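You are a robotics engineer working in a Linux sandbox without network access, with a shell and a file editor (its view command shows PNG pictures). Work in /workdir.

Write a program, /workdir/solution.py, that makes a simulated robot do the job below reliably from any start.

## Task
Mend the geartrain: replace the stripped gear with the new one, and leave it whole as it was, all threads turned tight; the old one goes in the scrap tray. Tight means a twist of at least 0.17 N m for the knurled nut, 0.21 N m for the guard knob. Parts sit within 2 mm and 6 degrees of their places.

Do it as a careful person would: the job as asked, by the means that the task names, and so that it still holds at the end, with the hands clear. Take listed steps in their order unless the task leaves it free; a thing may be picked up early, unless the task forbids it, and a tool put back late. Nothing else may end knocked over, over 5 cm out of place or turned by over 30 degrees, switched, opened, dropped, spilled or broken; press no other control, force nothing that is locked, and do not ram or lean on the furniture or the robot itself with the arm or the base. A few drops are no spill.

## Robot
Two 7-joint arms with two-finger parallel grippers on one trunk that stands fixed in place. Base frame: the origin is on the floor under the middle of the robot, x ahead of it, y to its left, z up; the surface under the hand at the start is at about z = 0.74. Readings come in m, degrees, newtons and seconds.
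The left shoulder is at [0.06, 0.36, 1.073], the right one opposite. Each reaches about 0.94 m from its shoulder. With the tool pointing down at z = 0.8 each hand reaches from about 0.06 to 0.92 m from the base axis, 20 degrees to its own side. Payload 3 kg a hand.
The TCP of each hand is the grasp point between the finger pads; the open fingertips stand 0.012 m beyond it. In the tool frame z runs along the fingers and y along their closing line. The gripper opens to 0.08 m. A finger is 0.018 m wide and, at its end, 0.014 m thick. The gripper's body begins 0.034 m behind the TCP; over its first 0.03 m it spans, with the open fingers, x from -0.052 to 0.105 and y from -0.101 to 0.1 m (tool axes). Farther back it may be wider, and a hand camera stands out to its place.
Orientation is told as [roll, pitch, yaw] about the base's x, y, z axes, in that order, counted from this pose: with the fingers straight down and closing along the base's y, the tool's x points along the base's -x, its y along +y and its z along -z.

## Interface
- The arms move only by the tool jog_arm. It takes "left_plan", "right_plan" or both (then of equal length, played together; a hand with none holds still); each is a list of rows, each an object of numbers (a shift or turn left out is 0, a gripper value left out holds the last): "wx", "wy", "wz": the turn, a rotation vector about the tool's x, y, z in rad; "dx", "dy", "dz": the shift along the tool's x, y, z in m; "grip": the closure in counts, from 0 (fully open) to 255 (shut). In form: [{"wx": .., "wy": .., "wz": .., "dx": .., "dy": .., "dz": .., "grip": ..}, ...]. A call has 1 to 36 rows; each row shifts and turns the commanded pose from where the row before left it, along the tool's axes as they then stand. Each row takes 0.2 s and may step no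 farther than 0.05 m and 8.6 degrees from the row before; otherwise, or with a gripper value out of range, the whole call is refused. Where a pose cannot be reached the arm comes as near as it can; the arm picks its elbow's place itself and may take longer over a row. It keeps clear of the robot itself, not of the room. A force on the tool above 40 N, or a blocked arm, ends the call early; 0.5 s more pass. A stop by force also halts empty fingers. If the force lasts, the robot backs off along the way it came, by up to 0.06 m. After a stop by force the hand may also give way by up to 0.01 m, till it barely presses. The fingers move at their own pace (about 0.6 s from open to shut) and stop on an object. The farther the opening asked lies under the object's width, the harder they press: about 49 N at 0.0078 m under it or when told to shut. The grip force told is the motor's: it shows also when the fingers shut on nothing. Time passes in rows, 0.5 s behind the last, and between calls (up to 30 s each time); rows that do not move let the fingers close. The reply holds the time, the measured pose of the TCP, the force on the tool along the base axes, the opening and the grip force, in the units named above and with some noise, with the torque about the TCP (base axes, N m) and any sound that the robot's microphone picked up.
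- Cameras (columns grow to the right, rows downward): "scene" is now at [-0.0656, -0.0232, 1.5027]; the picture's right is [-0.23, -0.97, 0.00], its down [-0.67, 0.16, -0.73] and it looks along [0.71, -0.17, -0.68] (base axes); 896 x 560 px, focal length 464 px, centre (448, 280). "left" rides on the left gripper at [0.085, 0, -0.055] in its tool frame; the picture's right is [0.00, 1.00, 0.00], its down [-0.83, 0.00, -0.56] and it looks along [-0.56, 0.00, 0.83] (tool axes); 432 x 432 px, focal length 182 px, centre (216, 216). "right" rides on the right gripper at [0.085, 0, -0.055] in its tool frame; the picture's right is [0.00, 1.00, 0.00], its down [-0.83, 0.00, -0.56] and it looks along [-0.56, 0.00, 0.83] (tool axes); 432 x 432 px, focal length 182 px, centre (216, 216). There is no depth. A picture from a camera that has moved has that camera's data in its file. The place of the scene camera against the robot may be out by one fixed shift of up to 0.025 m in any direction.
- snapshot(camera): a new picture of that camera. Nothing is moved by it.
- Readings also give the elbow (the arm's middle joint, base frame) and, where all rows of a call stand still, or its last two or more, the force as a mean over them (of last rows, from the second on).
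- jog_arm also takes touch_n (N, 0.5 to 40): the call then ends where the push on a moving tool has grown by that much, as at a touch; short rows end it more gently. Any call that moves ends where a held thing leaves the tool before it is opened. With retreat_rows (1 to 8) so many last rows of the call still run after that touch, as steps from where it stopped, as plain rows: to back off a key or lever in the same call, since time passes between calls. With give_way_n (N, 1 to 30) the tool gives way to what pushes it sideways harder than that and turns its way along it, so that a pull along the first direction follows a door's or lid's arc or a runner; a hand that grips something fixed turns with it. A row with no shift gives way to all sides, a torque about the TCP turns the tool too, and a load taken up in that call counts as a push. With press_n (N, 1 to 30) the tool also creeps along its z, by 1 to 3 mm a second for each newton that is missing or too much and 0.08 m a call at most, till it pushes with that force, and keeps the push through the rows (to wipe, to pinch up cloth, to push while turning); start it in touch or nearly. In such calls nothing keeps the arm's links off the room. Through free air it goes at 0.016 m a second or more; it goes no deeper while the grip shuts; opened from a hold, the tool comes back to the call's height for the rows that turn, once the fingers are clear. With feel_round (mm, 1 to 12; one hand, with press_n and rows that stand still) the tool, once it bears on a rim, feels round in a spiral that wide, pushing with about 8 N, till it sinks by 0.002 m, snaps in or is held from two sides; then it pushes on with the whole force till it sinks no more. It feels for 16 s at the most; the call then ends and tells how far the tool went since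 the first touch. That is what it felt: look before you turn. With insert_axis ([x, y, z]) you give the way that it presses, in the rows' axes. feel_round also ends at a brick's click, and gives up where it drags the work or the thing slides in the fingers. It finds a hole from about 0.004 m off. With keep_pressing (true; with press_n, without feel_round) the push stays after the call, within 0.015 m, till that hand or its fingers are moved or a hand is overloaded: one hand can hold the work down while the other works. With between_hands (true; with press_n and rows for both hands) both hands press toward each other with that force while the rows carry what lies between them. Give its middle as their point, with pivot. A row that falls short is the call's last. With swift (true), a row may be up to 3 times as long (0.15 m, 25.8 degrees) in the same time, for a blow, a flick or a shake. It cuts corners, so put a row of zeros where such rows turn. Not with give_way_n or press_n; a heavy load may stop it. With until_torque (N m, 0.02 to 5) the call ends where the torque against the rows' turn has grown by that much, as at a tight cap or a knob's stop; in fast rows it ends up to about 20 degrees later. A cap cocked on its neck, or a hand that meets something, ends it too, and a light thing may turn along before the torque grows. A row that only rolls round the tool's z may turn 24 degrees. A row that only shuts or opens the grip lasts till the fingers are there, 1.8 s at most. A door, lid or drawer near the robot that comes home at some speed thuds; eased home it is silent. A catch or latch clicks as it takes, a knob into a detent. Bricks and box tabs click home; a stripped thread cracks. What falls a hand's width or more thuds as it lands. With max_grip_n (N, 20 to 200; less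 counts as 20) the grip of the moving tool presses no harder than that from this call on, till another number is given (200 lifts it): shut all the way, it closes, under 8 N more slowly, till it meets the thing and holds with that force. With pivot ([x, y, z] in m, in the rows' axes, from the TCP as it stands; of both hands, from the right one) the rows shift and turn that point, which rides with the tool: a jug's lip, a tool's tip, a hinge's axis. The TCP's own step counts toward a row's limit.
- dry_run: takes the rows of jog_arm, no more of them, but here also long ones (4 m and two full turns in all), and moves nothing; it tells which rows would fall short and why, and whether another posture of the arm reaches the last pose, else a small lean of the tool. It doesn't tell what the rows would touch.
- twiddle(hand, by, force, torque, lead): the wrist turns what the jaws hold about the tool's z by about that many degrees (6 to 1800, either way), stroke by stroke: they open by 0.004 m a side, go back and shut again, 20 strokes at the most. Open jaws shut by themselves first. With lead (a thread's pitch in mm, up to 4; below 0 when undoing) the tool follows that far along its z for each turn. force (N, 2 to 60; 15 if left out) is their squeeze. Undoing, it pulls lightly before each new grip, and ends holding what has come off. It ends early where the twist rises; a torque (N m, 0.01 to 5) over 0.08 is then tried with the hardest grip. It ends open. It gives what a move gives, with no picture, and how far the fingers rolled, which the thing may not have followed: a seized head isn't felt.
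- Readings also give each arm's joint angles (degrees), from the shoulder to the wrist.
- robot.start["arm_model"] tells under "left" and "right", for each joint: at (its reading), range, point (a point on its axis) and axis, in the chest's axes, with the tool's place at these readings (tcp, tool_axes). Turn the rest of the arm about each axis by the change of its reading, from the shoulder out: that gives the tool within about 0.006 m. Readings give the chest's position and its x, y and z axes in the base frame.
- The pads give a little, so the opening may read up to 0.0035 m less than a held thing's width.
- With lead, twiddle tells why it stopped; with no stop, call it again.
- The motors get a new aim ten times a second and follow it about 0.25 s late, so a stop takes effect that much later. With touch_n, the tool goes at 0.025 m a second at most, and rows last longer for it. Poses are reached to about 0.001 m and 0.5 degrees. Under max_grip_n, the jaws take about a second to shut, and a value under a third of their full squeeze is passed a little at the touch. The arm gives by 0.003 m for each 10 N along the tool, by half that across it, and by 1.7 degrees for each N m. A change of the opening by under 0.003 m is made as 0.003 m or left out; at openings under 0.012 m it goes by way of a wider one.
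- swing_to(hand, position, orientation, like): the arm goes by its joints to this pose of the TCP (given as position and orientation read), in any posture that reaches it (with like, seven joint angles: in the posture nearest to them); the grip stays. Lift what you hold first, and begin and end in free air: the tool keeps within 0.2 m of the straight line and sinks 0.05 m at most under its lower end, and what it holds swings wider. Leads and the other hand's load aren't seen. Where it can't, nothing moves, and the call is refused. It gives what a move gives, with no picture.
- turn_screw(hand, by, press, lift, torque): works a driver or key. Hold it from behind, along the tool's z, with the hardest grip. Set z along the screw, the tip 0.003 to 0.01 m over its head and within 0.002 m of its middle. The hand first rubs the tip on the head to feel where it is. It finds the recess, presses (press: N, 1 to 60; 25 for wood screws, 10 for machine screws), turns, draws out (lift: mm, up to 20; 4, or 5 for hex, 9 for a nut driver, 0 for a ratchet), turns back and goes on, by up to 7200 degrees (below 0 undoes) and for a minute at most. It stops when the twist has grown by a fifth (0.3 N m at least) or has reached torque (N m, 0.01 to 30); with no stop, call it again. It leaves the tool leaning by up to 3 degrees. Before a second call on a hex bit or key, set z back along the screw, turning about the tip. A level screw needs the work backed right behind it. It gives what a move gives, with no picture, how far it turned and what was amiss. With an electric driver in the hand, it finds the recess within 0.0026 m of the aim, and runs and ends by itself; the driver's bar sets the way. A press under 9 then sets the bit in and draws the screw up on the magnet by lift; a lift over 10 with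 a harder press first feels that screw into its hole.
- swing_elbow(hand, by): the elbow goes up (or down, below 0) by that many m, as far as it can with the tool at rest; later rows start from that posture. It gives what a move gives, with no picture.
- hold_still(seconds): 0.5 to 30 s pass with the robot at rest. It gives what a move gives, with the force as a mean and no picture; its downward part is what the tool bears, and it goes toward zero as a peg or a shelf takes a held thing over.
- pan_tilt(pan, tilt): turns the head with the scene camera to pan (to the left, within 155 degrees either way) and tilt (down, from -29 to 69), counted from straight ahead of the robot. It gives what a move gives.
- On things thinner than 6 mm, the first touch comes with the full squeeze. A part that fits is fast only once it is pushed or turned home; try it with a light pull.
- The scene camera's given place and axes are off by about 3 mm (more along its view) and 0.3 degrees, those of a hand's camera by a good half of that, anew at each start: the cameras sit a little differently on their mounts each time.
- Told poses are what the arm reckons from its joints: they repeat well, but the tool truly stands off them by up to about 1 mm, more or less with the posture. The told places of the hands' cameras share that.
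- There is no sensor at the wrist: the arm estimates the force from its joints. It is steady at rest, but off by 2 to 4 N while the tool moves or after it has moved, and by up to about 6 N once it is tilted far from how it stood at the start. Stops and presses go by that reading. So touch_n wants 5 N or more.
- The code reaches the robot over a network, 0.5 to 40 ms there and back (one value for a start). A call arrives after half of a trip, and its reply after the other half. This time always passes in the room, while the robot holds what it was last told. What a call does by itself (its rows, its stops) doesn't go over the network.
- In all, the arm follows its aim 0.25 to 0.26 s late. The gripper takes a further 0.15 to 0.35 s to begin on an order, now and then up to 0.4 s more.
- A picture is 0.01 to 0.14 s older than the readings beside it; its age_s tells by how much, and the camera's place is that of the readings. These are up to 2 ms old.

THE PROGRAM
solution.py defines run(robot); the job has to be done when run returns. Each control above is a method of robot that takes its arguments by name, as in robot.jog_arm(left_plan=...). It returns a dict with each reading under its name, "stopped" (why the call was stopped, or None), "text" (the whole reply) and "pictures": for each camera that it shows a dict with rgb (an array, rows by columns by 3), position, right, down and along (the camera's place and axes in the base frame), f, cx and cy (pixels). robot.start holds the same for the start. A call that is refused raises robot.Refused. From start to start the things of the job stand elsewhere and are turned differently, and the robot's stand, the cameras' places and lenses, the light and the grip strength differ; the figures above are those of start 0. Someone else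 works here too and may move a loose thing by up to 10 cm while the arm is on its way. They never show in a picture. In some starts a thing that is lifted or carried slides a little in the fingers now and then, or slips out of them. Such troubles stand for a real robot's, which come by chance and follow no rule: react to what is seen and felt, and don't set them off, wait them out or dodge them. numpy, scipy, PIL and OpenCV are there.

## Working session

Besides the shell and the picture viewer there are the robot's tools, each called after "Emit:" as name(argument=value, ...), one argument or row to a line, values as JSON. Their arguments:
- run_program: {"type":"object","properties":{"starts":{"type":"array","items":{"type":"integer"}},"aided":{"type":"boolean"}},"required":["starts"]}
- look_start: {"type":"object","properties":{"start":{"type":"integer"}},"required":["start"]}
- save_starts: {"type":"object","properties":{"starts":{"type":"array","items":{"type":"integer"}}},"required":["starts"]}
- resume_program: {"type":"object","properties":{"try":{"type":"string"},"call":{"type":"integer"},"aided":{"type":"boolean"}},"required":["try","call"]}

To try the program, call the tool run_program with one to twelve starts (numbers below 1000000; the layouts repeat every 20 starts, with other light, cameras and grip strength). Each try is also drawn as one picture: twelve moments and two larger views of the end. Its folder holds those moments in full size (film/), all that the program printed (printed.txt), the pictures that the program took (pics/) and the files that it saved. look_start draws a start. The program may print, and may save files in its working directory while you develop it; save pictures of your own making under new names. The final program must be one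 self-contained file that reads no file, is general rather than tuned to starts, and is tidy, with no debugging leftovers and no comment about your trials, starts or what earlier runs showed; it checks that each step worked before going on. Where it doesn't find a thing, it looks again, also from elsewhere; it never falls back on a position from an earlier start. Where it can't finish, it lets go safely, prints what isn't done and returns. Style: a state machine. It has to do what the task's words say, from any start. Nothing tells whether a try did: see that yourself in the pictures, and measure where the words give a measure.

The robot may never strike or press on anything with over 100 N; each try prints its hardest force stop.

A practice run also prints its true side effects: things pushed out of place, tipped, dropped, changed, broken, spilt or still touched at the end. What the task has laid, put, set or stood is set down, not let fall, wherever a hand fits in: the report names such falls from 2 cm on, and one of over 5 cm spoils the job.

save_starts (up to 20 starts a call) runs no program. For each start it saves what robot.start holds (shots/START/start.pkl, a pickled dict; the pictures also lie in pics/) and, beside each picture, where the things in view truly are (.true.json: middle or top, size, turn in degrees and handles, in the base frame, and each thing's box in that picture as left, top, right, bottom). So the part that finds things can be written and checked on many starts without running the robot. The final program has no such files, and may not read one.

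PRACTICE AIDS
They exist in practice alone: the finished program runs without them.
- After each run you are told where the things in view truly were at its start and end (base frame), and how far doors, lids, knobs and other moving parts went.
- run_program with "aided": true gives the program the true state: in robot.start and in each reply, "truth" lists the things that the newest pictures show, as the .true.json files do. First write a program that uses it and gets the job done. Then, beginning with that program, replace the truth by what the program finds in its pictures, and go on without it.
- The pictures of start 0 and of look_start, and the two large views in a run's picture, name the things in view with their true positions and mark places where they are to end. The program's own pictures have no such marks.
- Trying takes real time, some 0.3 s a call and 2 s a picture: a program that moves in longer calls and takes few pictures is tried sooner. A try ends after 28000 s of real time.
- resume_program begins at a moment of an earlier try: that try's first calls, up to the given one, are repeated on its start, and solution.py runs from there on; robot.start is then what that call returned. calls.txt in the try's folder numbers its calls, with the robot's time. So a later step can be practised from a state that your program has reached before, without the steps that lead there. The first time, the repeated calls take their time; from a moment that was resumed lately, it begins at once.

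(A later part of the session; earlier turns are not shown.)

Emit:
run_program(
  starts=[300,301,302,303,304,305,306,307,308,309,310,311],
)

```text
start 300: the program ran to its end; ended at 1014 s after 612 calls; force stops 1, the hardest at 40 N; side effects: none; picture: runs/023_start300/film.png
truly, at the start (base frame, m): small gear middle [0.665, -0.176, 0.771], turned -90.0 degrees; new gear middle [0.634, -0.514, 0.751], turned -119.0 degrees; thrust collar middle [0.665, -0.222, 0.786], turned -90.0 degrees; large gear middle [0.665, -0.276, 0.771], turned -90.0 degrees; thrust collar middle [0.665, -0.276, 0.786], turned -90.0 degrees; gear guard middle [0.665, -0.23, 0.828], turned -90.0 degrees; knurled nut middle [0.665, -0.176, 0.797], turned -90.0 degrees; knurled nut middle [0.665, -0.222, 0.797], turned -90.0 degrees; knurled nut middle [0.665, -0.276, 0.797], turned -90.0 degrees; guard knob middle [0.665, -0.134, 0.829], turned -90.0 degrees; guard knob middle [0.665, -0.326, 0.829], turned -90.0 degrees; stripped gear middle [0.665, -0.222, 0.771], turned -90.0 degrees; scrap tray top [0.67, 0.03, 0.744], turned -90.0 degrees; scrap tray middle [0.67, 0.03, 0.754], turned -90.0 degrees; gear leaflet middle [0.874, -0.005, 0.873], turned -95.0 degrees
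truly, at the end (base frame, m): small gear middle [0.665, -0.176, 0.771], turned -90.0 degrees; thrust collar middle [0.665, -0.176, 0.786], turned -90.0 degrees; new gear middle [0.665, -0.222, 0.771], turned -63.0 degrees; thrust collar middle [0.666, -0.222, 0.786], turned -104.0 degrees; large gear middle [0.665, -0.276, 0.771], turned -90.0 degrees; thrust collar middle [0.665, -0.276, 0.786], turned -90.0 degrees; gear guard middle [0.665, -0.231, 0.828], turned -90.0 degrees; knurled nut middle [0.665, -0.176, 0.797], turned -90.0 degrees; knurled nut middle [0.665, -0.222, 0.797], turned -64.0 degrees; knurled nut middle [0.665, -0.276, 0.797], turned -90.0 degrees; guard knob middle [0.665, -0.134, 0.829], turned -71.0 degrees; guard knob middle [0.665, -0.326, 0.829], turned -58.0 degrees; stripped gear middle [0.666, 0.029, 0.755], turned -139.0 degrees; scrap tray top [0.67, 0.03, 0.744], turned -90.0 degrees; scrap tray middle [0.67, 0.03, 0.754], turned -90.0 degrees; fuse cover middle [0.62, 0.495, 0.776], turned -90.0 degrees
Park the right knob: it slipped out of the fingers.
Park the collar: it slipped out of the fingers.
The geartrain is mended and the stripped gear is in the scrap tray.

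start 301: the program ran to its end; ended at 1197 s after 709 calls; force stops 0; side effects: none; picture: runs/023_start301/film.png
truly, at the start (base frame, m): small gear middle [0.615, 0.024, 0.771], turned -90.0 degrees; thrust collar middle [0.615, 0.024, 0.786], turned -90.0 degrees; new gear middle [0.619, -0.242, 0.751], turned -174.0 degrees; thrust collar middle [0.615, -0.022, 0.786], turned -90.0 degrees; large gear middle [0.615, -0.076, 0.771], turned -90.0 degrees; thrust collar middle [0.615, -0.076, 0.786], turned -90.0 degrees; gear guard middle [0.615, -0.03, 0.828], turned -90.0 degrees; knurled nut middle [0.615, 0.024, 0.797], turned -90.0 degrees; knurled nut middle [0.615, -0.022, 0.797], turned -90.0 degrees; knurled nut middle [0.615, -0.076, 0.797], turned -90.0 degrees; guard knob middle [0.615, 0.066, 0.829], turned -90.0 degrees; guard knob middle [0.615, -0.126, 0.829], turned -90.0 degrees; stripped gear middle [0.615, -0.022, 0.771], turned -90.0 degrees; scrap tray top [0.62, 0.23, 0.744], turned -90.0 degrees; gear leaflet middle [0.815, 0.288, 0.873], turned -94.0 degrees; scrap tray middle [0.62, 0.23, 0.754], turned -90.0 degrees
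truly, at the end (base frame, m): small gear middle [0.615, 0.024, 0.771], turned -90.0 degrees; thrust collar middle [0.615, 0.024, 0.786], turned -90.0 degrees; new gear middle [0.615, -0.022, 0.771], turned -90.0 degrees; thrust collar middle [0.615, -0.023, 0.786], turned -56.0 degrees; large gear middle [0.615, -0.076, 0.771], turned -90.0 degrees; thrust collar middle [0.615, -0.076, 0.786], turned -90.0 degrees; gear guard middle [0.615, -0.03, 0.828], turned -90.0 degrees; knurled nut middle [0.615, 0.024, 0.797], turned -90.0 degrees; knurled nut middle [0.615, -0.022, 0.797], turned -60.0 degrees; knurled nut middle [0.615, -0.076, 0.797], turned -90.0 degrees; guard knob middle [0.615, 0.066, 0.829], turned -77.0 degrees; guard knob middle [0.615, -0.126, 0.829], turned -73.0 degrees; stripped gear middle [0.616, 0.227, 0.755], turned -135.0 degrees; scrap tray top [0.62, 0.23, 0.744], turned -90.0 degrees; scrap tray middle [0.62, 0.23, 0.754], turned -90.0 degrees
Pick the new gear: it is not where it was.
Pick the new gear: it is not where it was.
Pick the new gear: it is not where it was.
Stand the new gear: it slipped out of the fingers.
Fit the collar: it slid in the fingers.
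Fit the collar: it slipped out of the fingers.
The geartrain is mended and the stripped gear is in the scrap tray.

start 302: the program ran to its end; ended at 884 s after 522 calls; force stops 0; side effects: none; picture: runs/023_start302/film.png
truly, at the start (base frame, m): small gear middle [0.715, -0.126, 0.771], turned -90.0 degrees; new gear middle [0.57, -0.159, 0.751], turned 38.0 degrees; thrust collar middle [0.715, -0.172, 0.786], turned -90.0 degrees; large gear middle [0.715, -0.226, 0.771], turned -90.0 degrees; thrust collar middle [0.715, -0.226, 0.786], turned -90.0 degrees; gear guard middle [0.715, -0.18, 0.828], turned -90.0 degrees; knurled nut middle [0.715, -0.126, 0.797], turned -90.0 degrees; knurled nut middle [0.715, -0.172, 0.797], turned -90.0 degrees; knurled nut middle [0.715, -0.226, 0.797], turned -90.0 degrees; guard knob middle [0.715, -0.084, 0.829], turned -90.0 degrees; guard knob middle [0.715, -0.276, 0.829], turned -90.0 degrees; stripped gear middle [0.715, -0.172, 0.771], turned -90.0 degrees; scrap tray top [0.72, 0.08, 0.744], turned -90.0 degrees; scrap tray middle [0.72, 0.08, 0.754], turned -90.0 degrees; gear leaflet middle [0.933, 0.065, 0.873], turned -94.0 degrees
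truly, at the end (base frame, m): small gear middle [0.715, -0.126, 0.771], turned -90.0 degrees; thrust collar middle [0.715, -0.126, 0.786], turned -90.0 degrees; new gear middle [0.715, -0.172, 0.771], turned 90.0 degrees; thrust collar middle [0.715, -0.172, 0.786], turned -91.0 degrees; large gear middle [0.715, -0.226, 0.771], turned -90.0 degrees; thrust collar middle [0.715, -0.226, 0.786], turned -90.0 degrees; gear guard middle [0.716, -0.18, 0.828], turned -90.0 degrees; knurled nut middle [0.715, -0.126, 0.797], turned -90.0 degrees; knurled nut middle [0.715, -0.172, 0.797], turned -67.0 degrees; knurled nut middle [0.715, -0.226, 0.797], turned -90.0 degrees; guard knob middle [0.715, -0.084, 0.829], turned -71.0 degrees; guard knob middle [0.715, -0.276, 0.829], turned -121.0 degrees; stripped gear middle [0.715, 0.078, 0.755], turned -135.0 degrees; scrap tray top [0.72, 0.08, 0.744], turned -90.0 degrees; scrap tray middle [0.72, 0.08, 0.754], turned -90.0 degrees; fuse cover middle [0.67, 0.545, 0.776], turned -90.0 degrees
The geartrain is mended and the stripped gear is in the scrap tray.

start 303: the program ran to its end; ended at 946 s after 551 calls; force stops 0; side effects: none; picture: runs/023_start303/film.png
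truly, at the start (base frame, m): small gear middle [0.665, -0.026, 0.771], turned -90.0 degrees; thrust collar middle [0.665, -0.026, 0.786], turned -90.0 degrees; new gear middle [0.581, -0.298, 0.751], turned 25.0 degrees; thrust collar middle [0.665, -0.072, 0.786], turned -90.0 degrees; large gear middle [0.665, -0.126, 0.771], turned -90.0 degrees; thrust collar middle [0.665, -0.126, 0.786], turned -90.0 degrees; gear guard middle [0.665, -0.08, 0.828], turned -90.0 degrees; knurled nut middle [0.665, -0.026, 0.797], turned -90.0 degrees; knurled nut middle [0.665, -0.072, 0.797], turned -90.0 degrees; knurled nut middle [0.665, -0.126, 0.797], turned -90.0 degrees; guard knob middle [0.665, 0.016, 0.829], turned -90.0 degrees; guard knob middle [0.665, -0.176, 0.829], turned -90.0 degrees; stripped gear middle [0.665, -0.072, 0.771], turned -90.0 degrees; scrap tray top [0.708, 0.102, 0.744], turned -179.0 degrees; scrap tray middle [0.708, 0.102, 0.754], turned -179.0 degrees; gear leaflet middle [0.934, 0.157, 0.873], turned -94.0 degrees
truly, at the end (base frame, m): small gear middle [0.665, -0.026, 0.771], turned -90.0 degrees; thrust collar middle [0.665, -0.026, 0.786], turned -90.0 degrees; new gear middle [0.665, -0.072, 0.771], turned 76.0 degrees; thrust collar middle [0.665, -0.072, 0.786], turned -91.0 degrees; large gear middle [0.665, -0.126, 0.771], turned -90.0 degrees; thrust collar middle [0.665, -0.126, 0.786], turned -90.0 degrees; gear guard middle [0.665, -0.08, 0.828], turned -90.0 degrees; knurled nut middle [0.665, -0.026, 0.797], turned -90.0 degrees; knurled nut middle [0.665, -0.072, 0.797], turned -65.0 degrees; knurled nut middle [0.665, -0.126, 0.797], turned -90.0 degrees; guard knob middle [0.665, 0.016, 0.829], turned -69.0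 degrees; guard knob middle [0.665, -0.176, 0.829], turned -74.0 degrees; stripped gear middle [0.703, 0.099, 0.755], turned -50.0 degrees; scrap tray top [0.708, 0.102, 0.744], turned -179.0 degrees; scrap tray middle [0.708, 0.102, 0.754], turned -179.0 degrees
The geartrain is mended and the stripped gear is in the scrap tray.

start 304: the program ran to its end; ended at 946 s after 560 calls; force stops 0; side effects: none; picture: runs/023_start304/film.png
truly, at the start (base frame, m): small gear middle [0.715, -0.126, 0.771], turned -90.0 degrees; thrust collar middle [0.715, -0.126, 0.786], turned -90.0 degrees; new gear middle [0.767, -0.401, 0.751], turned 152.0 degrees; thrust collar middle [0.715, -0.172, 0.786], turned -90.0 degrees; large gear middle [0.715, -0.226, 0.771], turned -90.0 degrees; thrust collar middle [0.715, -0.226, 0.786], turned -90.0 degrees; gear guard middle [0.715, -0.18, 0.828], turned -90.0 degrees; knurled nut middle [0.715, -0.126, 0.797], turned -90.0 degrees; knurled nut middle [0.715, -0.172, 0.797], turned -90.0 degrees; knurled nut middle [0.715, -0.226, 0.797], turned -90.0 degrees; guard knob middle [0.715, -0.084, 0.829], turned -90.0 degrees; guard knob middle [0.715, -0.276, 0.829], turned -90.0 degrees; stripped gear middle [0.715, -0.172, 0.771], turned -90.0 degrees; scrap tray top [0.72, 0.08, 0.744], turned -90.0 degrees; scrap tray middle [0.72, 0.08, 0.754], turned -90.0 degrees; gear leaflet middle [0.977, 0.073, 0.873], turned -73.0 degrees
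truly, at the end (base frame, m): small gear middle [0.715, -0.126, 0.771], turned -90.0 degrees; thrust collar middle [0.715, -0.126, 0.786], turned -90.0 degrees; new gear middle [0.715, -0.172, 0.771], turned -160.0 degrees; thrust collar middle [0.715, -0.172, 0.786], turned -87.0 degrees; large gear middle [0.715, -0.226, 0.771], turned -90.0 degrees; thrust collar middle [0.715, -0.226, 0.786], turned -90.0 degrees; gear guard middle [0.714, -0.179, 0.828], turned -90.0 degrees; knurled nut middle [0.715, -0.126, 0.797], turned -90.0 degrees; knurled nut middle [0.715, -0.172, 0.797], turned -61.0 degrees; knurled nut middle [0.715, -0.226, 0.797], turned -90.0 degrees; guard knob middle [0.715, -0.084, 0.829], turned -75.0 degrees; guard knob middle [0.715, -0.276, 0.829], turned -76.0 degrees; stripped gear middle [0.72, 0.079, 0.755], turned -135.0 degrees; scrap tray top [0.72, 0.08, 0.744], turned -90.0 degrees; scrap tray middle [0.72, 0.08, 0.754], turned -90.0 degrees; fuse cover middle [0.67, 0.545, 0.776], turned -90.0 degrees
Pick the right knob: it is not where it was.
The geartrain is mended and the stripped gear is in the scrap tray.

start 305: the program ran to its end; ended at 956 s after 565 calls; force stops 0; side effects: none; picture: runs/023_start305/film.png
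truly, at the start (base frame, m): small gear middle [0.715, -0.126, 0.771], turned -90.0 degrees; thrust collar middle [0.715, -0.126, 0.786], turned -90.0 degrees; new gear middle [0.735, -0.359, 0.751], turned -161.0 degrees; thrust collar middle [0.715, -0.172, 0.786], turned -90.0 degrees; large gear middle [0.715, -0.226, 0.771], turned -90.0 degrees; thrust collar middle [0.715, -0.226, 0.786], turned -90.0 degrees; gear guard middle [0.715, -0.18, 0.828], turned -90.0 degrees; knurled nut middle [0.715, -0.126, 0.797], turned -90.0 degrees; knurled nut middle [0.715, -0.172, 0.797], turned -90.0 degrees; knurled nut middle [0.715, -0.226, 0.797], turned -90.0 degrees; guard knob middle [0.715, -0.084, 0.829], turned -90.0 degrees; guard knob middle [0.715, -0.276, 0.829], turned -90.0 degrees; stripped gear middle [0.715, -0.172, 0.771], turned -90.0 degrees; scrap tray top [0.72, 0.08, 0.744], turned -90.0 degrees
truly, at the end (base frame, m): small gear middle [0.715, -0.126, 0.771], turned -90.0 degrees; thrust collar middle [0.715, -0.126, 0.786], turned -90.0 degrees; new gear middle [0.715, -0.172, 0.771], turned -62.0 degrees; thrust collar middle [0.715, -0.172, 0.786], turned -92.0 degrees; large gear middle [0.715, -0.226, 0.771], turned -90.0 degrees; thrust collar middle [0.715, -0.226, 0.786], turned -90.0 degrees; gear guard middle [0.715, -0.179, 0.828], turned -90.0 degrees; knurled nut middle [0.715, -0.126, 0.797], turned -90.0 degrees; knurled nut middle [0.715, -0.172, 0.797], turned -61.0 degrees; knurled nut middle [0.715, -0.226, 0.797], turned -90.0 degrees; guard knob middle [0.715, -0.084, 0.829], turned -76.0 degrees; guard knob middle [0.715, -0.276, 0.829], turned -75.0 degrees; stripped gear middle [0.716, 0.078, 0.755], turned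 -135.0 degrees; scrap tray top [0.72, 0.08, 0.744], turned -90.0 degrees; scrap tray middle [0.72, 0.08, 0.754], turned -90.0 degrees; fuse cover middle [0.67, 0.545, 0.776], turned -90.0 degrees
Fit the new gear: it slipped out of the fingers.
The geartrain is mended and the stripped gear is in the scrap tray.

start 306: the program ran to its end; ended at 975 s after 597 calls; force stops 0; side effects: none; picture: runs/023_start306/film.png
truly, at the start (base frame, m): small gear middle [0.665, -0.126, 0.771], turned -90.0 degrees; thrust collar middle [0.665, -0.126, 0.786], turned -90.0 degrees; new gear middle [0.569, -0.229, 0.751], turned 17.0 degrees; thrust collar middle [0.665, -0.172, 0.786], turned -90.0 degrees; large gear middle [0.665, -0.226, 0.771], turned -90.0 degrees; thrust collar middle [0.665, -0.226, 0.786], turned -90.0 degrees; gear guard middle [0.665, -0.18, 0.828], turned -90.0 degrees; knurled nut middle [0.665, -0.126, 0.797], turned -90.0 degrees; knurled nut middle [0.665, -0.172, 0.797], turned -90.0 degrees; knurled nut middle [0.665, -0.226, 0.797], turned -90.0 degrees; guard knob middle [0.665, -0.084, 0.829], turned -90.0 degrees; guard knob middle [0.665, -0.276, 0.829], turned -90.0 degrees; stripped gear middle [0.665, -0.172, 0.771], turned -90.0 degrees; scrap tray top [0.67, 0.08, 0.744], turned -90.0 degrees; scrap tray middle [0.67, 0.08, 0.754], turned -90.0 degrees
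truly, at the end (base frame, m): small gear middle [0.665, -0.126, 0.771], turned -90.0 degrees; thrust collar middle [0.665, -0.126, 0.786], turned -90.0 degrees; new gear middle [0.665, -0.172, 0.771], turned 62.0 degrees; thrust collar middle [0.665, -0.172, 0.786], turned -90.0 degrees; large gear middle [0.665, -0.226, 0.771], turned -90.0 degrees; thrust collar middle [0.665, -0.226, 0.786], turned -90.0 degrees; gear guard middle [0.665, -0.18, 0.828], turned -90.0 degrees; knurled nut middle [0.665, -0.126, 0.797], turned -90.0 degrees; knurled nut middle [0.665, -0.172, 0.797], turned -26.0 degrees; knurled nut middle [0.665, -0.226, 0.797], turned -90.0 degrees; guard knob middle [0.665, -0.084, 0.829], turned -78.0 degrees; guard knob middle [0.665, -0.276, 0.829], turned -77.0 degrees; stripped gear middle [0.67, 0.08, 0.755], turned -137.0 degrees; scrap tray top [0.67, 0.08, 0.744], turned -90.0 degrees; scrap tray middle [0.67, 0.08, 0.754], turned -90.0 degrees; fuse cover middle [0.62, 0.545, 0.776], turned -90.0 degrees
Fit the nut: it slipped out of the fingers.
Fit the guard: it slipped out of the fingers.
The geartrain is mended and the stripped gear is in the scrap tray.

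start 307: the program ran to its end; ended at 949 s after 558 calls; force stops 0; side effects: none; picture: runs/023_start307/film.png
truly, at the start (base frame, m): small gear middle [0.715, -0.076, 0.771], turned -90.0 degrees; thrust collar middle [0.715, -0.076, 0.786], turned -90.0 degrees; new gear middle [0.644, -0.327, 0.751], turned -82.0 degrees; thrust collar middle [0.715, -0.122, 0.786], turned -90.0 degrees; large gear middle [0.715, -0.176, 0.771], turned -90.0 degrees; thrust collar middle [0.715, -0.176, 0.786], turned -90.0 degrees; gear guard middle [0.715, -0.13, 0.828], turned -90.0 degrees; knurled nut middle [0.715, -0.076, 0.797], turned -90.0 degrees; knurled nut middle [0.715, -0.122, 0.797], turned -90.0 degrees; knurled nut middle [0.715, -0.176, 0.797], turned -90.0 degrees; guard knob middle [0.715, -0.034, 0.829], turned -90.0 degrees; guard knob middle [0.715, -0.226, 0.829], turned -90.0 degrees; stripped gear middle [0.715, -0.122, 0.771], turned -90.0 degrees; scrap tray top [0.72, 0.13, 0.744], turned -90.0 degrees; scrap tray middle [0.72, 0.13, 0.754], turned -90.0 degrees; gear leaflet middle [0.91, 0.124, 0.873], turned -97.0 degrees
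truly, at the end (base frame, m): small gear middle [0.715, -0.076, 0.771], turned -90.0 degrees; thrust collar middle [0.715, -0.076, 0.786], turned -90.0 degrees; new gear middle [0.715, -0.122, 0.771], turned -35.0 degrees; thrust collar middle [0.715, -0.122, 0.786], turned -91.0 degrees; large gear middle [0.715, -0.176, 0.771], turned -90.0 degrees; thrust collar middle [0.715, -0.176, 0.786], turned -90.0 degrees; gear guard middle [0.716, -0.131, 0.828], turned -90.0 degrees; knurled nut middle [0.715, -0.076, 0.797], turned -90.0 degrees; knurled nut middle [0.715, -0.122, 0.797], turned -66.0 degrees; knurled nut middle [0.715, -0.176, 0.797], turned -90.0 degrees; guard knob middle [0.715, -0.034, 0.829], turned -80.0 degrees; guard knob middle [0.715, -0.226, 0.829], turned -77.0 degrees; stripped gear middle [0.719, 0.127, 0.755], turned -134.0 degrees; scrap tray top [0.72, 0.13, 0.744], turned -90.0 degrees; scrap tray middle [0.72, 0.13, 0.754], turned -90.0 degrees; gear leaflet middle [0.91, 0.124, 0.873], turned -97.0 degrees
Pick the right knob: it is not where it was.
The geartrain is mended and the stripped gear is in the scrap tray.

start 308: the program ran to its end; ended at 920 s after 549 calls; force stops 0; side effects: none; picture: runs/023_start308/film.png
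truly, at the start (base frame, m): small gear middle [0.715, -0.076, 0.771], turned -90.0 degrees; thrust collar middle [0.715, -0.076, 0.786], turned -90.0 degrees; new gear middle [0.669, -0.311, 0.751], turned -36.0 degrees; thrust collar middle [0.715, -0.122, 0.786], turned -90.0 degrees; large gear middle [0.715, -0.176, 0.771], turned -90.0 degrees; thrust collar middle [0.715, -0.176, 0.786], turned -90.0 degrees; gear guard middle [0.715, -0.13, 0.828], turned -90.0 degrees; knurled nut middle [0.715, -0.076, 0.797], turned -90.0 degrees; knurled nut middle [0.715, -0.122, 0.797], turned -90.0 degrees; knurled nut middle [0.715, -0.176, 0.797], turned -90.0 degrees; guard knob middle [0.715, -0.034, 0.829], turned -90.0 degrees; guard knob middle [0.715, -0.226, 0.829], turned -90.0 degrees; stripped gear middle [0.715, -0.122, 0.771], turned -90.0 degrees; scrap tray top [0.72, 0.13, 0.744], turned -90.0 degrees; scrap tray middle [0.72, 0.13, 0.754], turned -90.0 degrees; gear leaflet middle [0.96, 0.149, 0.873], turned -95.0 degrees
truly, at the end (base frame, m): small gear middle [0.715, -0.076, 0.771], turned -90.0 degrees; thrust collar middle [0.715, -0.076, 0.786], turned -90.0 degrees; new gear middle [0.715, -0.122, 0.771], turned 7.0 degrees; thrust collar middle [0.715, -0.122, 0.786], turned -122.0 degrees; large gear middle [0.715, -0.176, 0.771], turned -90.0 degrees; thrust collar middle [0.715, -0.176, 0.786], turned -90.0 degrees; gear guard middle [0.715, -0.13, 0.828], turned -90.0 degrees; knurled nut middle [0.715, -0.076, 0.797], turned -90.0 degrees; knurled nut middle [0.715, -0.122, 0.797], turned -64.0 degrees; knurled nut middle [0.715, -0.176, 0.797], turned -90.0 degrees; guard knob middle [0.715, -0.034, 0.829], turned -82.0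 degrees; guard knob middle [0.715, -0.226, 0.829], turned -79.0 degrees; stripped gear middle [0.716, 0.129, 0.755], turned -135.0 degrees; scrap tray top [0.72, 0.13, 0.744], turned -90.0 degrees; scrap tray middle [0.72, 0.13, 0.754], turned -90.0 degrees
Pick the collar: it is not where it was.
The geartrain is mended and the stripped gear is in the scrap tray.

start 309: the program ran to its end; ended at 1332 s after 798 calls; force stops 0; side effects: none; picture: runs/023_start309/film.png
truly, at the start (base frame, m): small gear middle [0.715, -0.076, 0.771], turned -90.0 degrees; new gear middle [0.794, -0.277, 0.751], turned 60.0 degrees; large gear middle [0.715, -0.176, 0.771], turned -90.0 degrees; thrust collar middle [0.715, -0.176, 0.786], turned -90.0 degrees; gear guard middle [0.715, -0.13, 0.828], turned -90.0 degrees; knurled nut middle [0.715, -0.076, 0.797], turned -90.0 degrees; knurled nut middle [0.715, -0.122, 0.797], turned -90.0 degrees; knurled nut middle [0.715, -0.176, 0.797], turned -90.0 degrees; guard knob middle [0.715, -0.034, 0.829], turned -90.0 degrees; guard knob middle [0.715, -0.226, 0.829], turned -90.0 degrees; stripped gear middle [0.715, -0.122, 0.771], turned -90.0 degrees; scrap tray top [0.72, 0.13, 0.744], turned -90.0 degrees; scrap tray middle [0.72, 0.13, 0.754], turned -90.0 degrees
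truly, at the end (base frame, m): small gear middle [0.715, -0.076, 0.771], turned -90.0 degrees; thrust collar middle [0.715, -0.076, 0.786], turned -90.0 degrees; new gear middle [0.715, -0.122, 0.771], turned 118.0 degrees; thrust collar middle [0.715, -0.122, 0.786], turned -96.0 degrees; large gear middle [0.715, -0.176, 0.771], turned -90.0 degrees; thrust collar middle [0.715, -0.176, 0.786], turned -90.0 degrees; gear guard middle [0.715, -0.131, 0.828], turned 90.0 degrees; knurled nut middle [0.715, -0.076, 0.797], turned -90.0 degrees; knurled nut middle [0.715, -0.122, 0.797], turned 135.0 degrees; knurled nut middle [0.715, -0.176, 0.797], turned -90.0 degrees; guard knob middle [0.715, -0.034, 0.829], turned -77.0 degrees; guard knob middle [0.715, -0.226, 0.829], turned -72.0 degrees; stripped gear middle [0.715, 0.128, 0.755], turned -135.0 degrees; scrap tray top [0.72, 0.13, 0.744], turned -90.0 degrees; scrap tray middle [0.72, 0.13, 0.754], turned -90.0 degrees
Park the guard: it slipped out of the fingers.
Park the guard: it slipped out of the fingers.
Seize the guard: the fingers did not close on it.
Park the nut: it slipped out of the fingers.
Pick the collar: it slipped out of the fingers.
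Fit the nut: it slipped out of the fingers.
The geartrain is mended and the stripped gear is in the scrap tray.

start 310: the program ran to its end; ended at 990 s after 598 calls; force stops 0; side effects: none; picture: runs/023_start310/film.png
truly, at the start (base frame, m): small gear middle [0.665, -0.026, 0.771], turned -90.0 degrees; thrust collar middle [0.665, -0.026, 0.786], turned -90.0 degrees; new gear middle [0.682, -0.419, 0.751], turned 48.0 degrees; thrust collar middle [0.665, -0.072, 0.786], turned -90.0 degrees; large gear middle [0.665, -0.126, 0.771], turned -90.0 degrees; thrust collar middle [0.665, -0.126, 0.786], turned -90.0 degrees; gear guard middle [0.665, -0.08, 0.828], turned -90.0 degrees; knurled nut middle [0.665, -0.026, 0.797], turned -90.0 degrees; knurled nut middle [0.665, -0.072, 0.797], turned -90.0 degrees; knurled nut middle [0.665, -0.126, 0.797], turned -90.0 degrees; guard knob middle [0.665, 0.016, 0.829], turned -90.0 degrees; guard knob middle [0.665, -0.176, 0.829], turned -90.0 degrees; stripped gear middle [0.665, -0.072, 0.771], turned -90.0 degrees; scrap tray top [0.632, 0.104, 0.744], turned -1.0 degrees; scrap tray middle [0.632, 0.104, 0.754], turned -1.0 degrees; gear leaflet middle [0.853, 0.242, 0.873], turned -80.0 degrees
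truly, at the end (base frame, m): small gear middle [0.665, -0.026, 0.771], turned -90.0 degrees; thrust collar middle [0.665, -0.026, 0.786], turned -90.0 degrees; new gear middle [0.665, -0.072, 0.771], turned 103.0 degrees; thrust collar middle [0.665, -0.072, 0.786], turned -53.0 degrees; large gear middle [0.665, -0.126, 0.771], turned -90.0 degrees; thrust collar middle [0.665, -0.126, 0.786], turned -90.0 degrees; gear guard middle [0.666, -0.08, 0.828], turned -90.0 degrees; knurled nut middle [0.665, -0.026, 0.797], turned -90.0 degrees; knurled nut middle [0.665, -0.072, 0.797], turned -38.0 degrees; knurled nut middle [0.665, -0.126, 0.797], turned -90.0 degrees; guard knob middle [0.665, 0.016, 0.829], turned -70.0 degrees; guard knob middle [0.665, -0.176, 0.829], turned -72.0 degrees; stripped gear middle [0.632, 0.1, 0.755], turned -70.0 degrees; scrap tray top [0.632, 0.104, 0.744], turned -1.0 degrees; scrap tray middle [0.632, 0.104, 0.754], turned -1.0 degrees
Park the collar: it slipped out of the fingers.
Fit the nut: it slipped out of the fingers.
The geartrain is mended and the stripped gear is in the scrap tray.

start 311: the program ran to its end; ended at 894 s after 528 calls; force stops 0; side effects: none; picture: runs/023_start311/film.png
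truly, at the start (base frame, m): small gear middle [0.665, -0.026, 0.771], turned -90.0 degrees; thrust collar middle [0.665, -0.026, 0.786], turned -90.0 degrees; new gear middle [0.746, -0.276, 0.751], turned -142.0 degrees; thrust collar middle [0.665, -0.072, 0.786], turned -90.0 degrees; large gear middle [0.665, -0.126, 0.771], turned -90.0 degrees; thrust collar middle [0.665, -0.126, 0.786], turned -90.0 degrees; gear guard middle [0.665, -0.08, 0.828], turned -90.0 degrees; knurled nut middle [0.665, -0.026, 0.797], turned -90.0 degrees; knurled nut middle [0.665, -0.072, 0.797], turned -90.0 degrees; knurled nut middle [0.665, -0.126, 0.797], turned -90.0 degrees; guard knob middle [0.665, 0.016, 0.829], turned -90.0 degrees; guard knob middle [0.665, -0.176, 0.829], turned -90.0 degrees; stripped gear middle [0.665, -0.072, 0.771], turned -90.0 degrees; scrap tray top [0.696, 0.105, 0.744], turned -172.0 degrees; scrap tray middle [0.696, 0.105, 0.754], turned -172.0 degrees; gear leaflet middle [0.948, 0.161, 0.873], turned -77.0 degrees
truly, at the end (base frame, m): small gear middle [0.665, -0.026, 0.771], turned -90.0 degrees; thrust collar middle [0.665, -0.026, 0.786], turned -90.0 degrees; new gear middle [0.665, -0.072, 0.771], turned -104.0 degrees; thrust collar middle [0.665, -0.072, 0.786], turned -90.0 degrees; large gear middle [0.665, -0.126, 0.771], turned -90.0 degrees; thrust collar middle [0.665, -0.126, 0.786], turned -90.0 degrees; gear guard middle [0.666, -0.079, 0.828], turned -90.0 degrees; knurled nut middle [0.665, -0.026, 0.797], turned -90.0 degrees; knurled nut middle [0.665, -0.072, 0.797], turned -60.0 degrees; knurled nut middle [0.665, -0.126, 0.797], turned -90.0 degrees; guard knob middle [0.665, 0.016, 0.829], turned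 -67.0 degrees; guard knob middle [0.665, -0.176, 0.829], turned -76.0 degrees; stripped gear middle [0.694, 0.103, 0.755], turned -45.0 degrees; scrap tray top [0.696, 0.105, 0.744], turned -172.0 degrees; scrap tray middle [0.696, 0.105, 0.754], turned -172.0 degrees
The geartrain is mended and the stripped gear is in the scrap tray.
```

```bash
cd /workdir; ls; wc -l solution.py; ls runs | tail -15; ls runs/023_start300; cp solution.py /tmp/solution_023.py; md5sum solution.py
```

```text
aided1.py
bak
bak2
bak3
build.sh
collect.py
core.py
core_x.py
ctx.sh
dev.py
drops.py
e1.py
e2.py
e3.py
e4.py
e5.py
e6.py
e7.py
ed.py
edge.py
ex1.py
ex2.py
ex3.py
ex4.py
ex5.py
ex6.py
ex7.py
ex8.py
exs.py
flip.py
hist.py
ids.py
inject.py
keep_v1.py
lg.sh
lib0.py
lib1.py
mont.py
mounts.pkl
obs.pkl
part1.py
part1b.py
part2.py
part3.py
pics
pk.py
pm.py
pose.py
probe.py
rec.sh
runs
shots
sl.py
solution.py
start0
t1.py
t2.py
t3.py
t4.py
t5.py
t6.py
tray.py
u1.py
u2.py
u3.py
u4.py
u5.py
u6.py
u7.py
u8.py
v0.py
v1.py
view
w1.py
w10.py
w2.py
w3.py
w4.py
w5.pkl
w5.py
w6.py
w7.py
w8.py
w9.py
x1.py
x2.py
x2_018.txt
x2_020.txt
y1.py
y2.py
y3.py
y4.py
1802 solution.py
022_start221
022_start222
022_start224
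023_start300
023_start301
023_start302
023_start303
023_start304
023_start305
023_start306
023_start307
023_start308
023_start309
023_start310
023_start311
calls.txt
film
film.png
pics
printed.txt
solution.py
ec1cb2eae5b14c2160b9371bd0406e9a  solution.py
```

```bash
cd /workdir; cat runs/023_start300/printed.txt | cut -c1-220 | head -60; wc -l runs/023_start300/calls.txt; grep -n -i -E "force|stop" runs/023_start300/calls.txt | cut -c1-260 | head -30; ls runs/023_start300/pics | wc -l; df -h . | tail -1
```

```text
Park the right knob: it slipped out of the fingers.
Park the collar: it slipped out of the fingers.
The geartrain is mended and the stripped gear is in the scrap tray.
612 runs/023_start300/calls.txt
164
/dev/vda        252G  6.9G   75G   9% /
```

View /workdir/runs/023_start300/film.png

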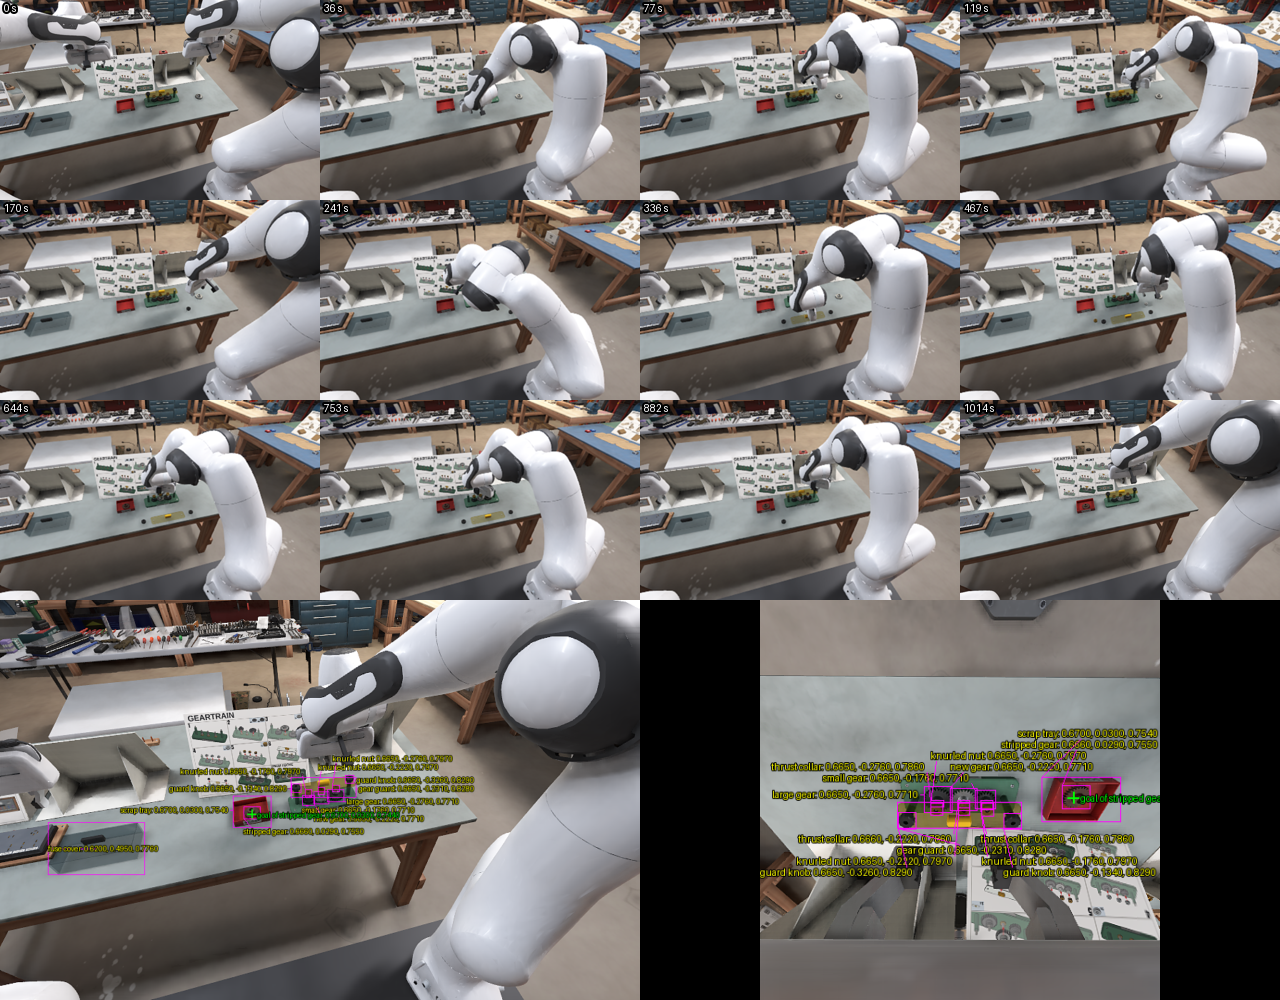

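```bash
cd /workdir; head -5 runs/023_start300/calls.txt | cut -c1-300; cat runs/023_start301/printed.txt; cat dev.py; cat build.sh; cat rec.sh ctx.sh lg.sh
```

```text
1 2.5 s jog_arm
2 2.6 s snapshot
3 4.4 s jog_arm
4 5.4 s hold_still
5 5.4 s snapshot
Pick the new gear: it is not where it was.
Pick the new gear: it is not where it was.
Pick the new gear: it is not where it was.
Stand the new gear: it slipped out of the fingers.
Fit the collar: it slid in the fingers.
Fit the collar: it slipped out of the fingers.
The geartrain is mended and the stripped gear is in the scrap tray.


# ======================= DEV HOOKS =======================
import pickle, sys, traceback
_LOG = open('log.txt', 'w')
def log(*a): print(*a, file=_LOG, flush=True)
def _who(n=4):
    f = sys._getframe(2); out = []
    while f and len(out) < n:
        if f.f_code.co_name not in ('play', 'picture', 'look', 'run', '<lambda>', 'follow', '_w', '<module>', '_run_code', '<listcomp>'): out.append(f.f_code.co_name)
        f = f.f_back
    return '<'.join(out[:n])
class _Robot:
    def __init__(s, r): s.r = r; s.start = r.start; s.Refused = r.Refused; s.k = 0; s.job = None; s.n = 0
    def __getattr__(s, name):
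        def call(**k):
            l = getattr(s.r, name)(**k); s.n += 1
            if name == 'hold_still': return l
            if name == 'snapshot':
                s.last_truth = l.get('truth'); s.k += 1; j = s.job; l = {**j.arm.reading, **l}; tag = getattr(j, 'tag', None) or _who(3).replace('<', '-')
                pic = dict(l['pictures'][k['camera']])
                if k['camera'] == 'right':
                    c = j.arm.camera @ j.arm.axes.T; pic.update(position=j.arm.position + c[0], right=c[1], down=c[2], along=c[3])
                pic['rgb'] = cv2.imencode('.png', np.asarray(pic['rgb']))[1].tobytes()
                pickle.dump(dict(pic=pic, truth=l.get('truth'), p=np.array(l['right_position']), R=read_axes(l['right_orientation']), w=l['right_gripper_width'], mount=j.mount, white=j.white,
                                 part=j.part and dict(name=j.part.name, xy=j.part.xy, foot=j.part.foot, angle=j.part.angle, held=j.part.held), table=j.bench and j.bench.table), open('%03d_%s.pkl' % (s.k, tag), 'wb'))
                log(s.n, 'PIC', s.k, tag, 't', l['time'])
                if l.get('truth') and j.part:
                    key = {KNOB: 'guard knob', NUT: 'knurled nut', COLLAR: 'thrust collar', GUARD: 'gear guard', GEAR: j.part.name}[j.part.kind]
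                    t = [x for x in l['truth'] if x['name'] == key]
                    if t:
                        t = min(t, key=lambda x: distance(x['centre'], l['right_position'])); log('     TRUE', key, t['centre'], t['yaw'], t['tilt'])
                return l
            ex = [x for x in l['text'].split('\n') if not x.startswith(('left', 'right', 'time', 'chest', 'head', 'stop'))]
            st = (l['stopped'] or '').replace('the force on the tool ', '').replace(' (right hand)', '')[:75]
            log(s.n, _who(3), 't', l['time'], 'p', l['right_position'], 'o', l['right_orientation'], 'F', l['right_wrist_force'], 'Tz', l['right_ft_torque'][2], 'w', l['right_gripper_width'], 'g', l['right_grip_force'],
                {a: b for a, b in k.items() if 'plan' not in a} or '', st, ex or '')
            return l
        return call
def _trace(cls, name):
    f = getattr(cls, name)
    def _w(*a, **k):
        r = f(*a, **k); log('   >', name, np.round(r, 4).tolist() if isinstance(r, np.ndarray) else str(r)[:150]); return r
    setattr(cls, name, _w)
for _n in ('seen_in_hand', 'spot_part', 'ring_near', 'after', 'sits_home', 'stands_twist', 'note_tray'): _trace(Job, _n)
for _n in ('best_yaw', 'free_spot'): _trace(Bench, _n) if _n == 'free_spot' else None
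def _pose(p): return 'c %s axis %s tilt %.0f score %.2f' % (p.centre.round(4).tolist(), p.axes[:, 2].round(2).tolist(), p.tilt, p.score)
def _fancy(cls, name, fmt):
    f = getattr(cls, name)
    def _w(*a, **k):
        import time; t = time.process_time(); r = f(*a, **k); log('   >>', name, fmt(r), 'cpu %.1f' % (time.process_time() - t)); return r
    setattr(cls, name, _w)
def _ori(ax): return Rotation.from_matrix(ax @ TOOL_DOWN.T).as_euler('xyz', degrees=True).round(0).tolist()
_fancy(Job, 'likely_places', lambda r: np.round(r, 3).tolist())
_fancy(Job, 'examine', lambda r: [_pose(p) for p in r[:2]])
_fancy(Job, 'find_part', _pose)
_fancy(Job, 'pick_yaw', lambda r: np.round(r, 4).tolist())
_fancy(Bench, 'plan_grip', lambda r: 'p %s o %s w %.4f' % (r[0].round(4).tolist(), _ori(r[1]), r[2]))
_fancy(Bench, 'plan_release', lambda r: 'p %s o %s' % (r[0].round(4).tolist(), _ori(r[1])))
def _state(name):
    f = getattr(Job, name)
    def _w(self):
        log('== STATE', name, self.part and self.part.name)
        r = f(self)
        if name == 'measure': log('   table', self.bench.table, 'mount', self.mount.round(4), 'posts', np.round(self.bench.posts, 4).tolist(), 'tray', self.bench.tray)
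        if name == 'identify': log('   shaft', self.named('nut').home.round(4), self.bench.shafts)
        if name == 'map': np.savez_compressed('map.npz', bare=self.bench.bare, seen=self.bench.seen, clutter=self.bench.clutter, centre=self.bench.centre)
        return r
    setattr(Job, name, _w)
for _s in State:
    if _s is not State.DONE: _state(_s.name.lower())
def run(robot):
    r = _Robot(robot); j = Job(r); r.job = j
    try: j.run()
    except Exception: print(traceback.format_exc()[-500:]); log(traceback.format_exc())
_sd = Job.stand_down
def _sd2(self): log(traceback.format_exc()); return _sd(self)
Job.stand_down = _sd2
cat part1.py part1b.py part2.py part3.py > core.py; cat core.py "$@" > solution.py; python3 -c "import ast;ast.parse(open('solution.py').read())"
# rec.sh run start : the recovery episodes in short
grep -E "after|== STATE (recover|search|seize|stand)|>> (likely|examine|find_part|plan_)|DROP|SETUP" runs/$1_start$2/log.txt | cut -c1-${3:-230}
# ctx.sh run start pattern nth before after
n=$(grep -n -E "$3" runs/$1_start$2/log.txt | sed -n "$4p" | cut -d: -f1)
sed -n "$((n-$5)),$((n+$6))p" runs/$1_start$2/log.txt | grep -v " PIC " | sed -E 's/_play<//; s/<_run_module_as_main//; s/np.float64//g; s/ Tz \S+//; s/the commanded.*//' | uniq | cut -c1-${7:-170}
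# lg.sh run start from to
awk -v a=$3 -v b=$4 '{ if ($1 ~ /^[0-9]+$/) n=$1; if (n>=a && n<=b) print }' runs/$1_start$2/log.txt | sed -E 's/the force on the tool //; s/\[\]//; s/np.float64//g; s/array//g' | cut -c1-${5:-190}
```

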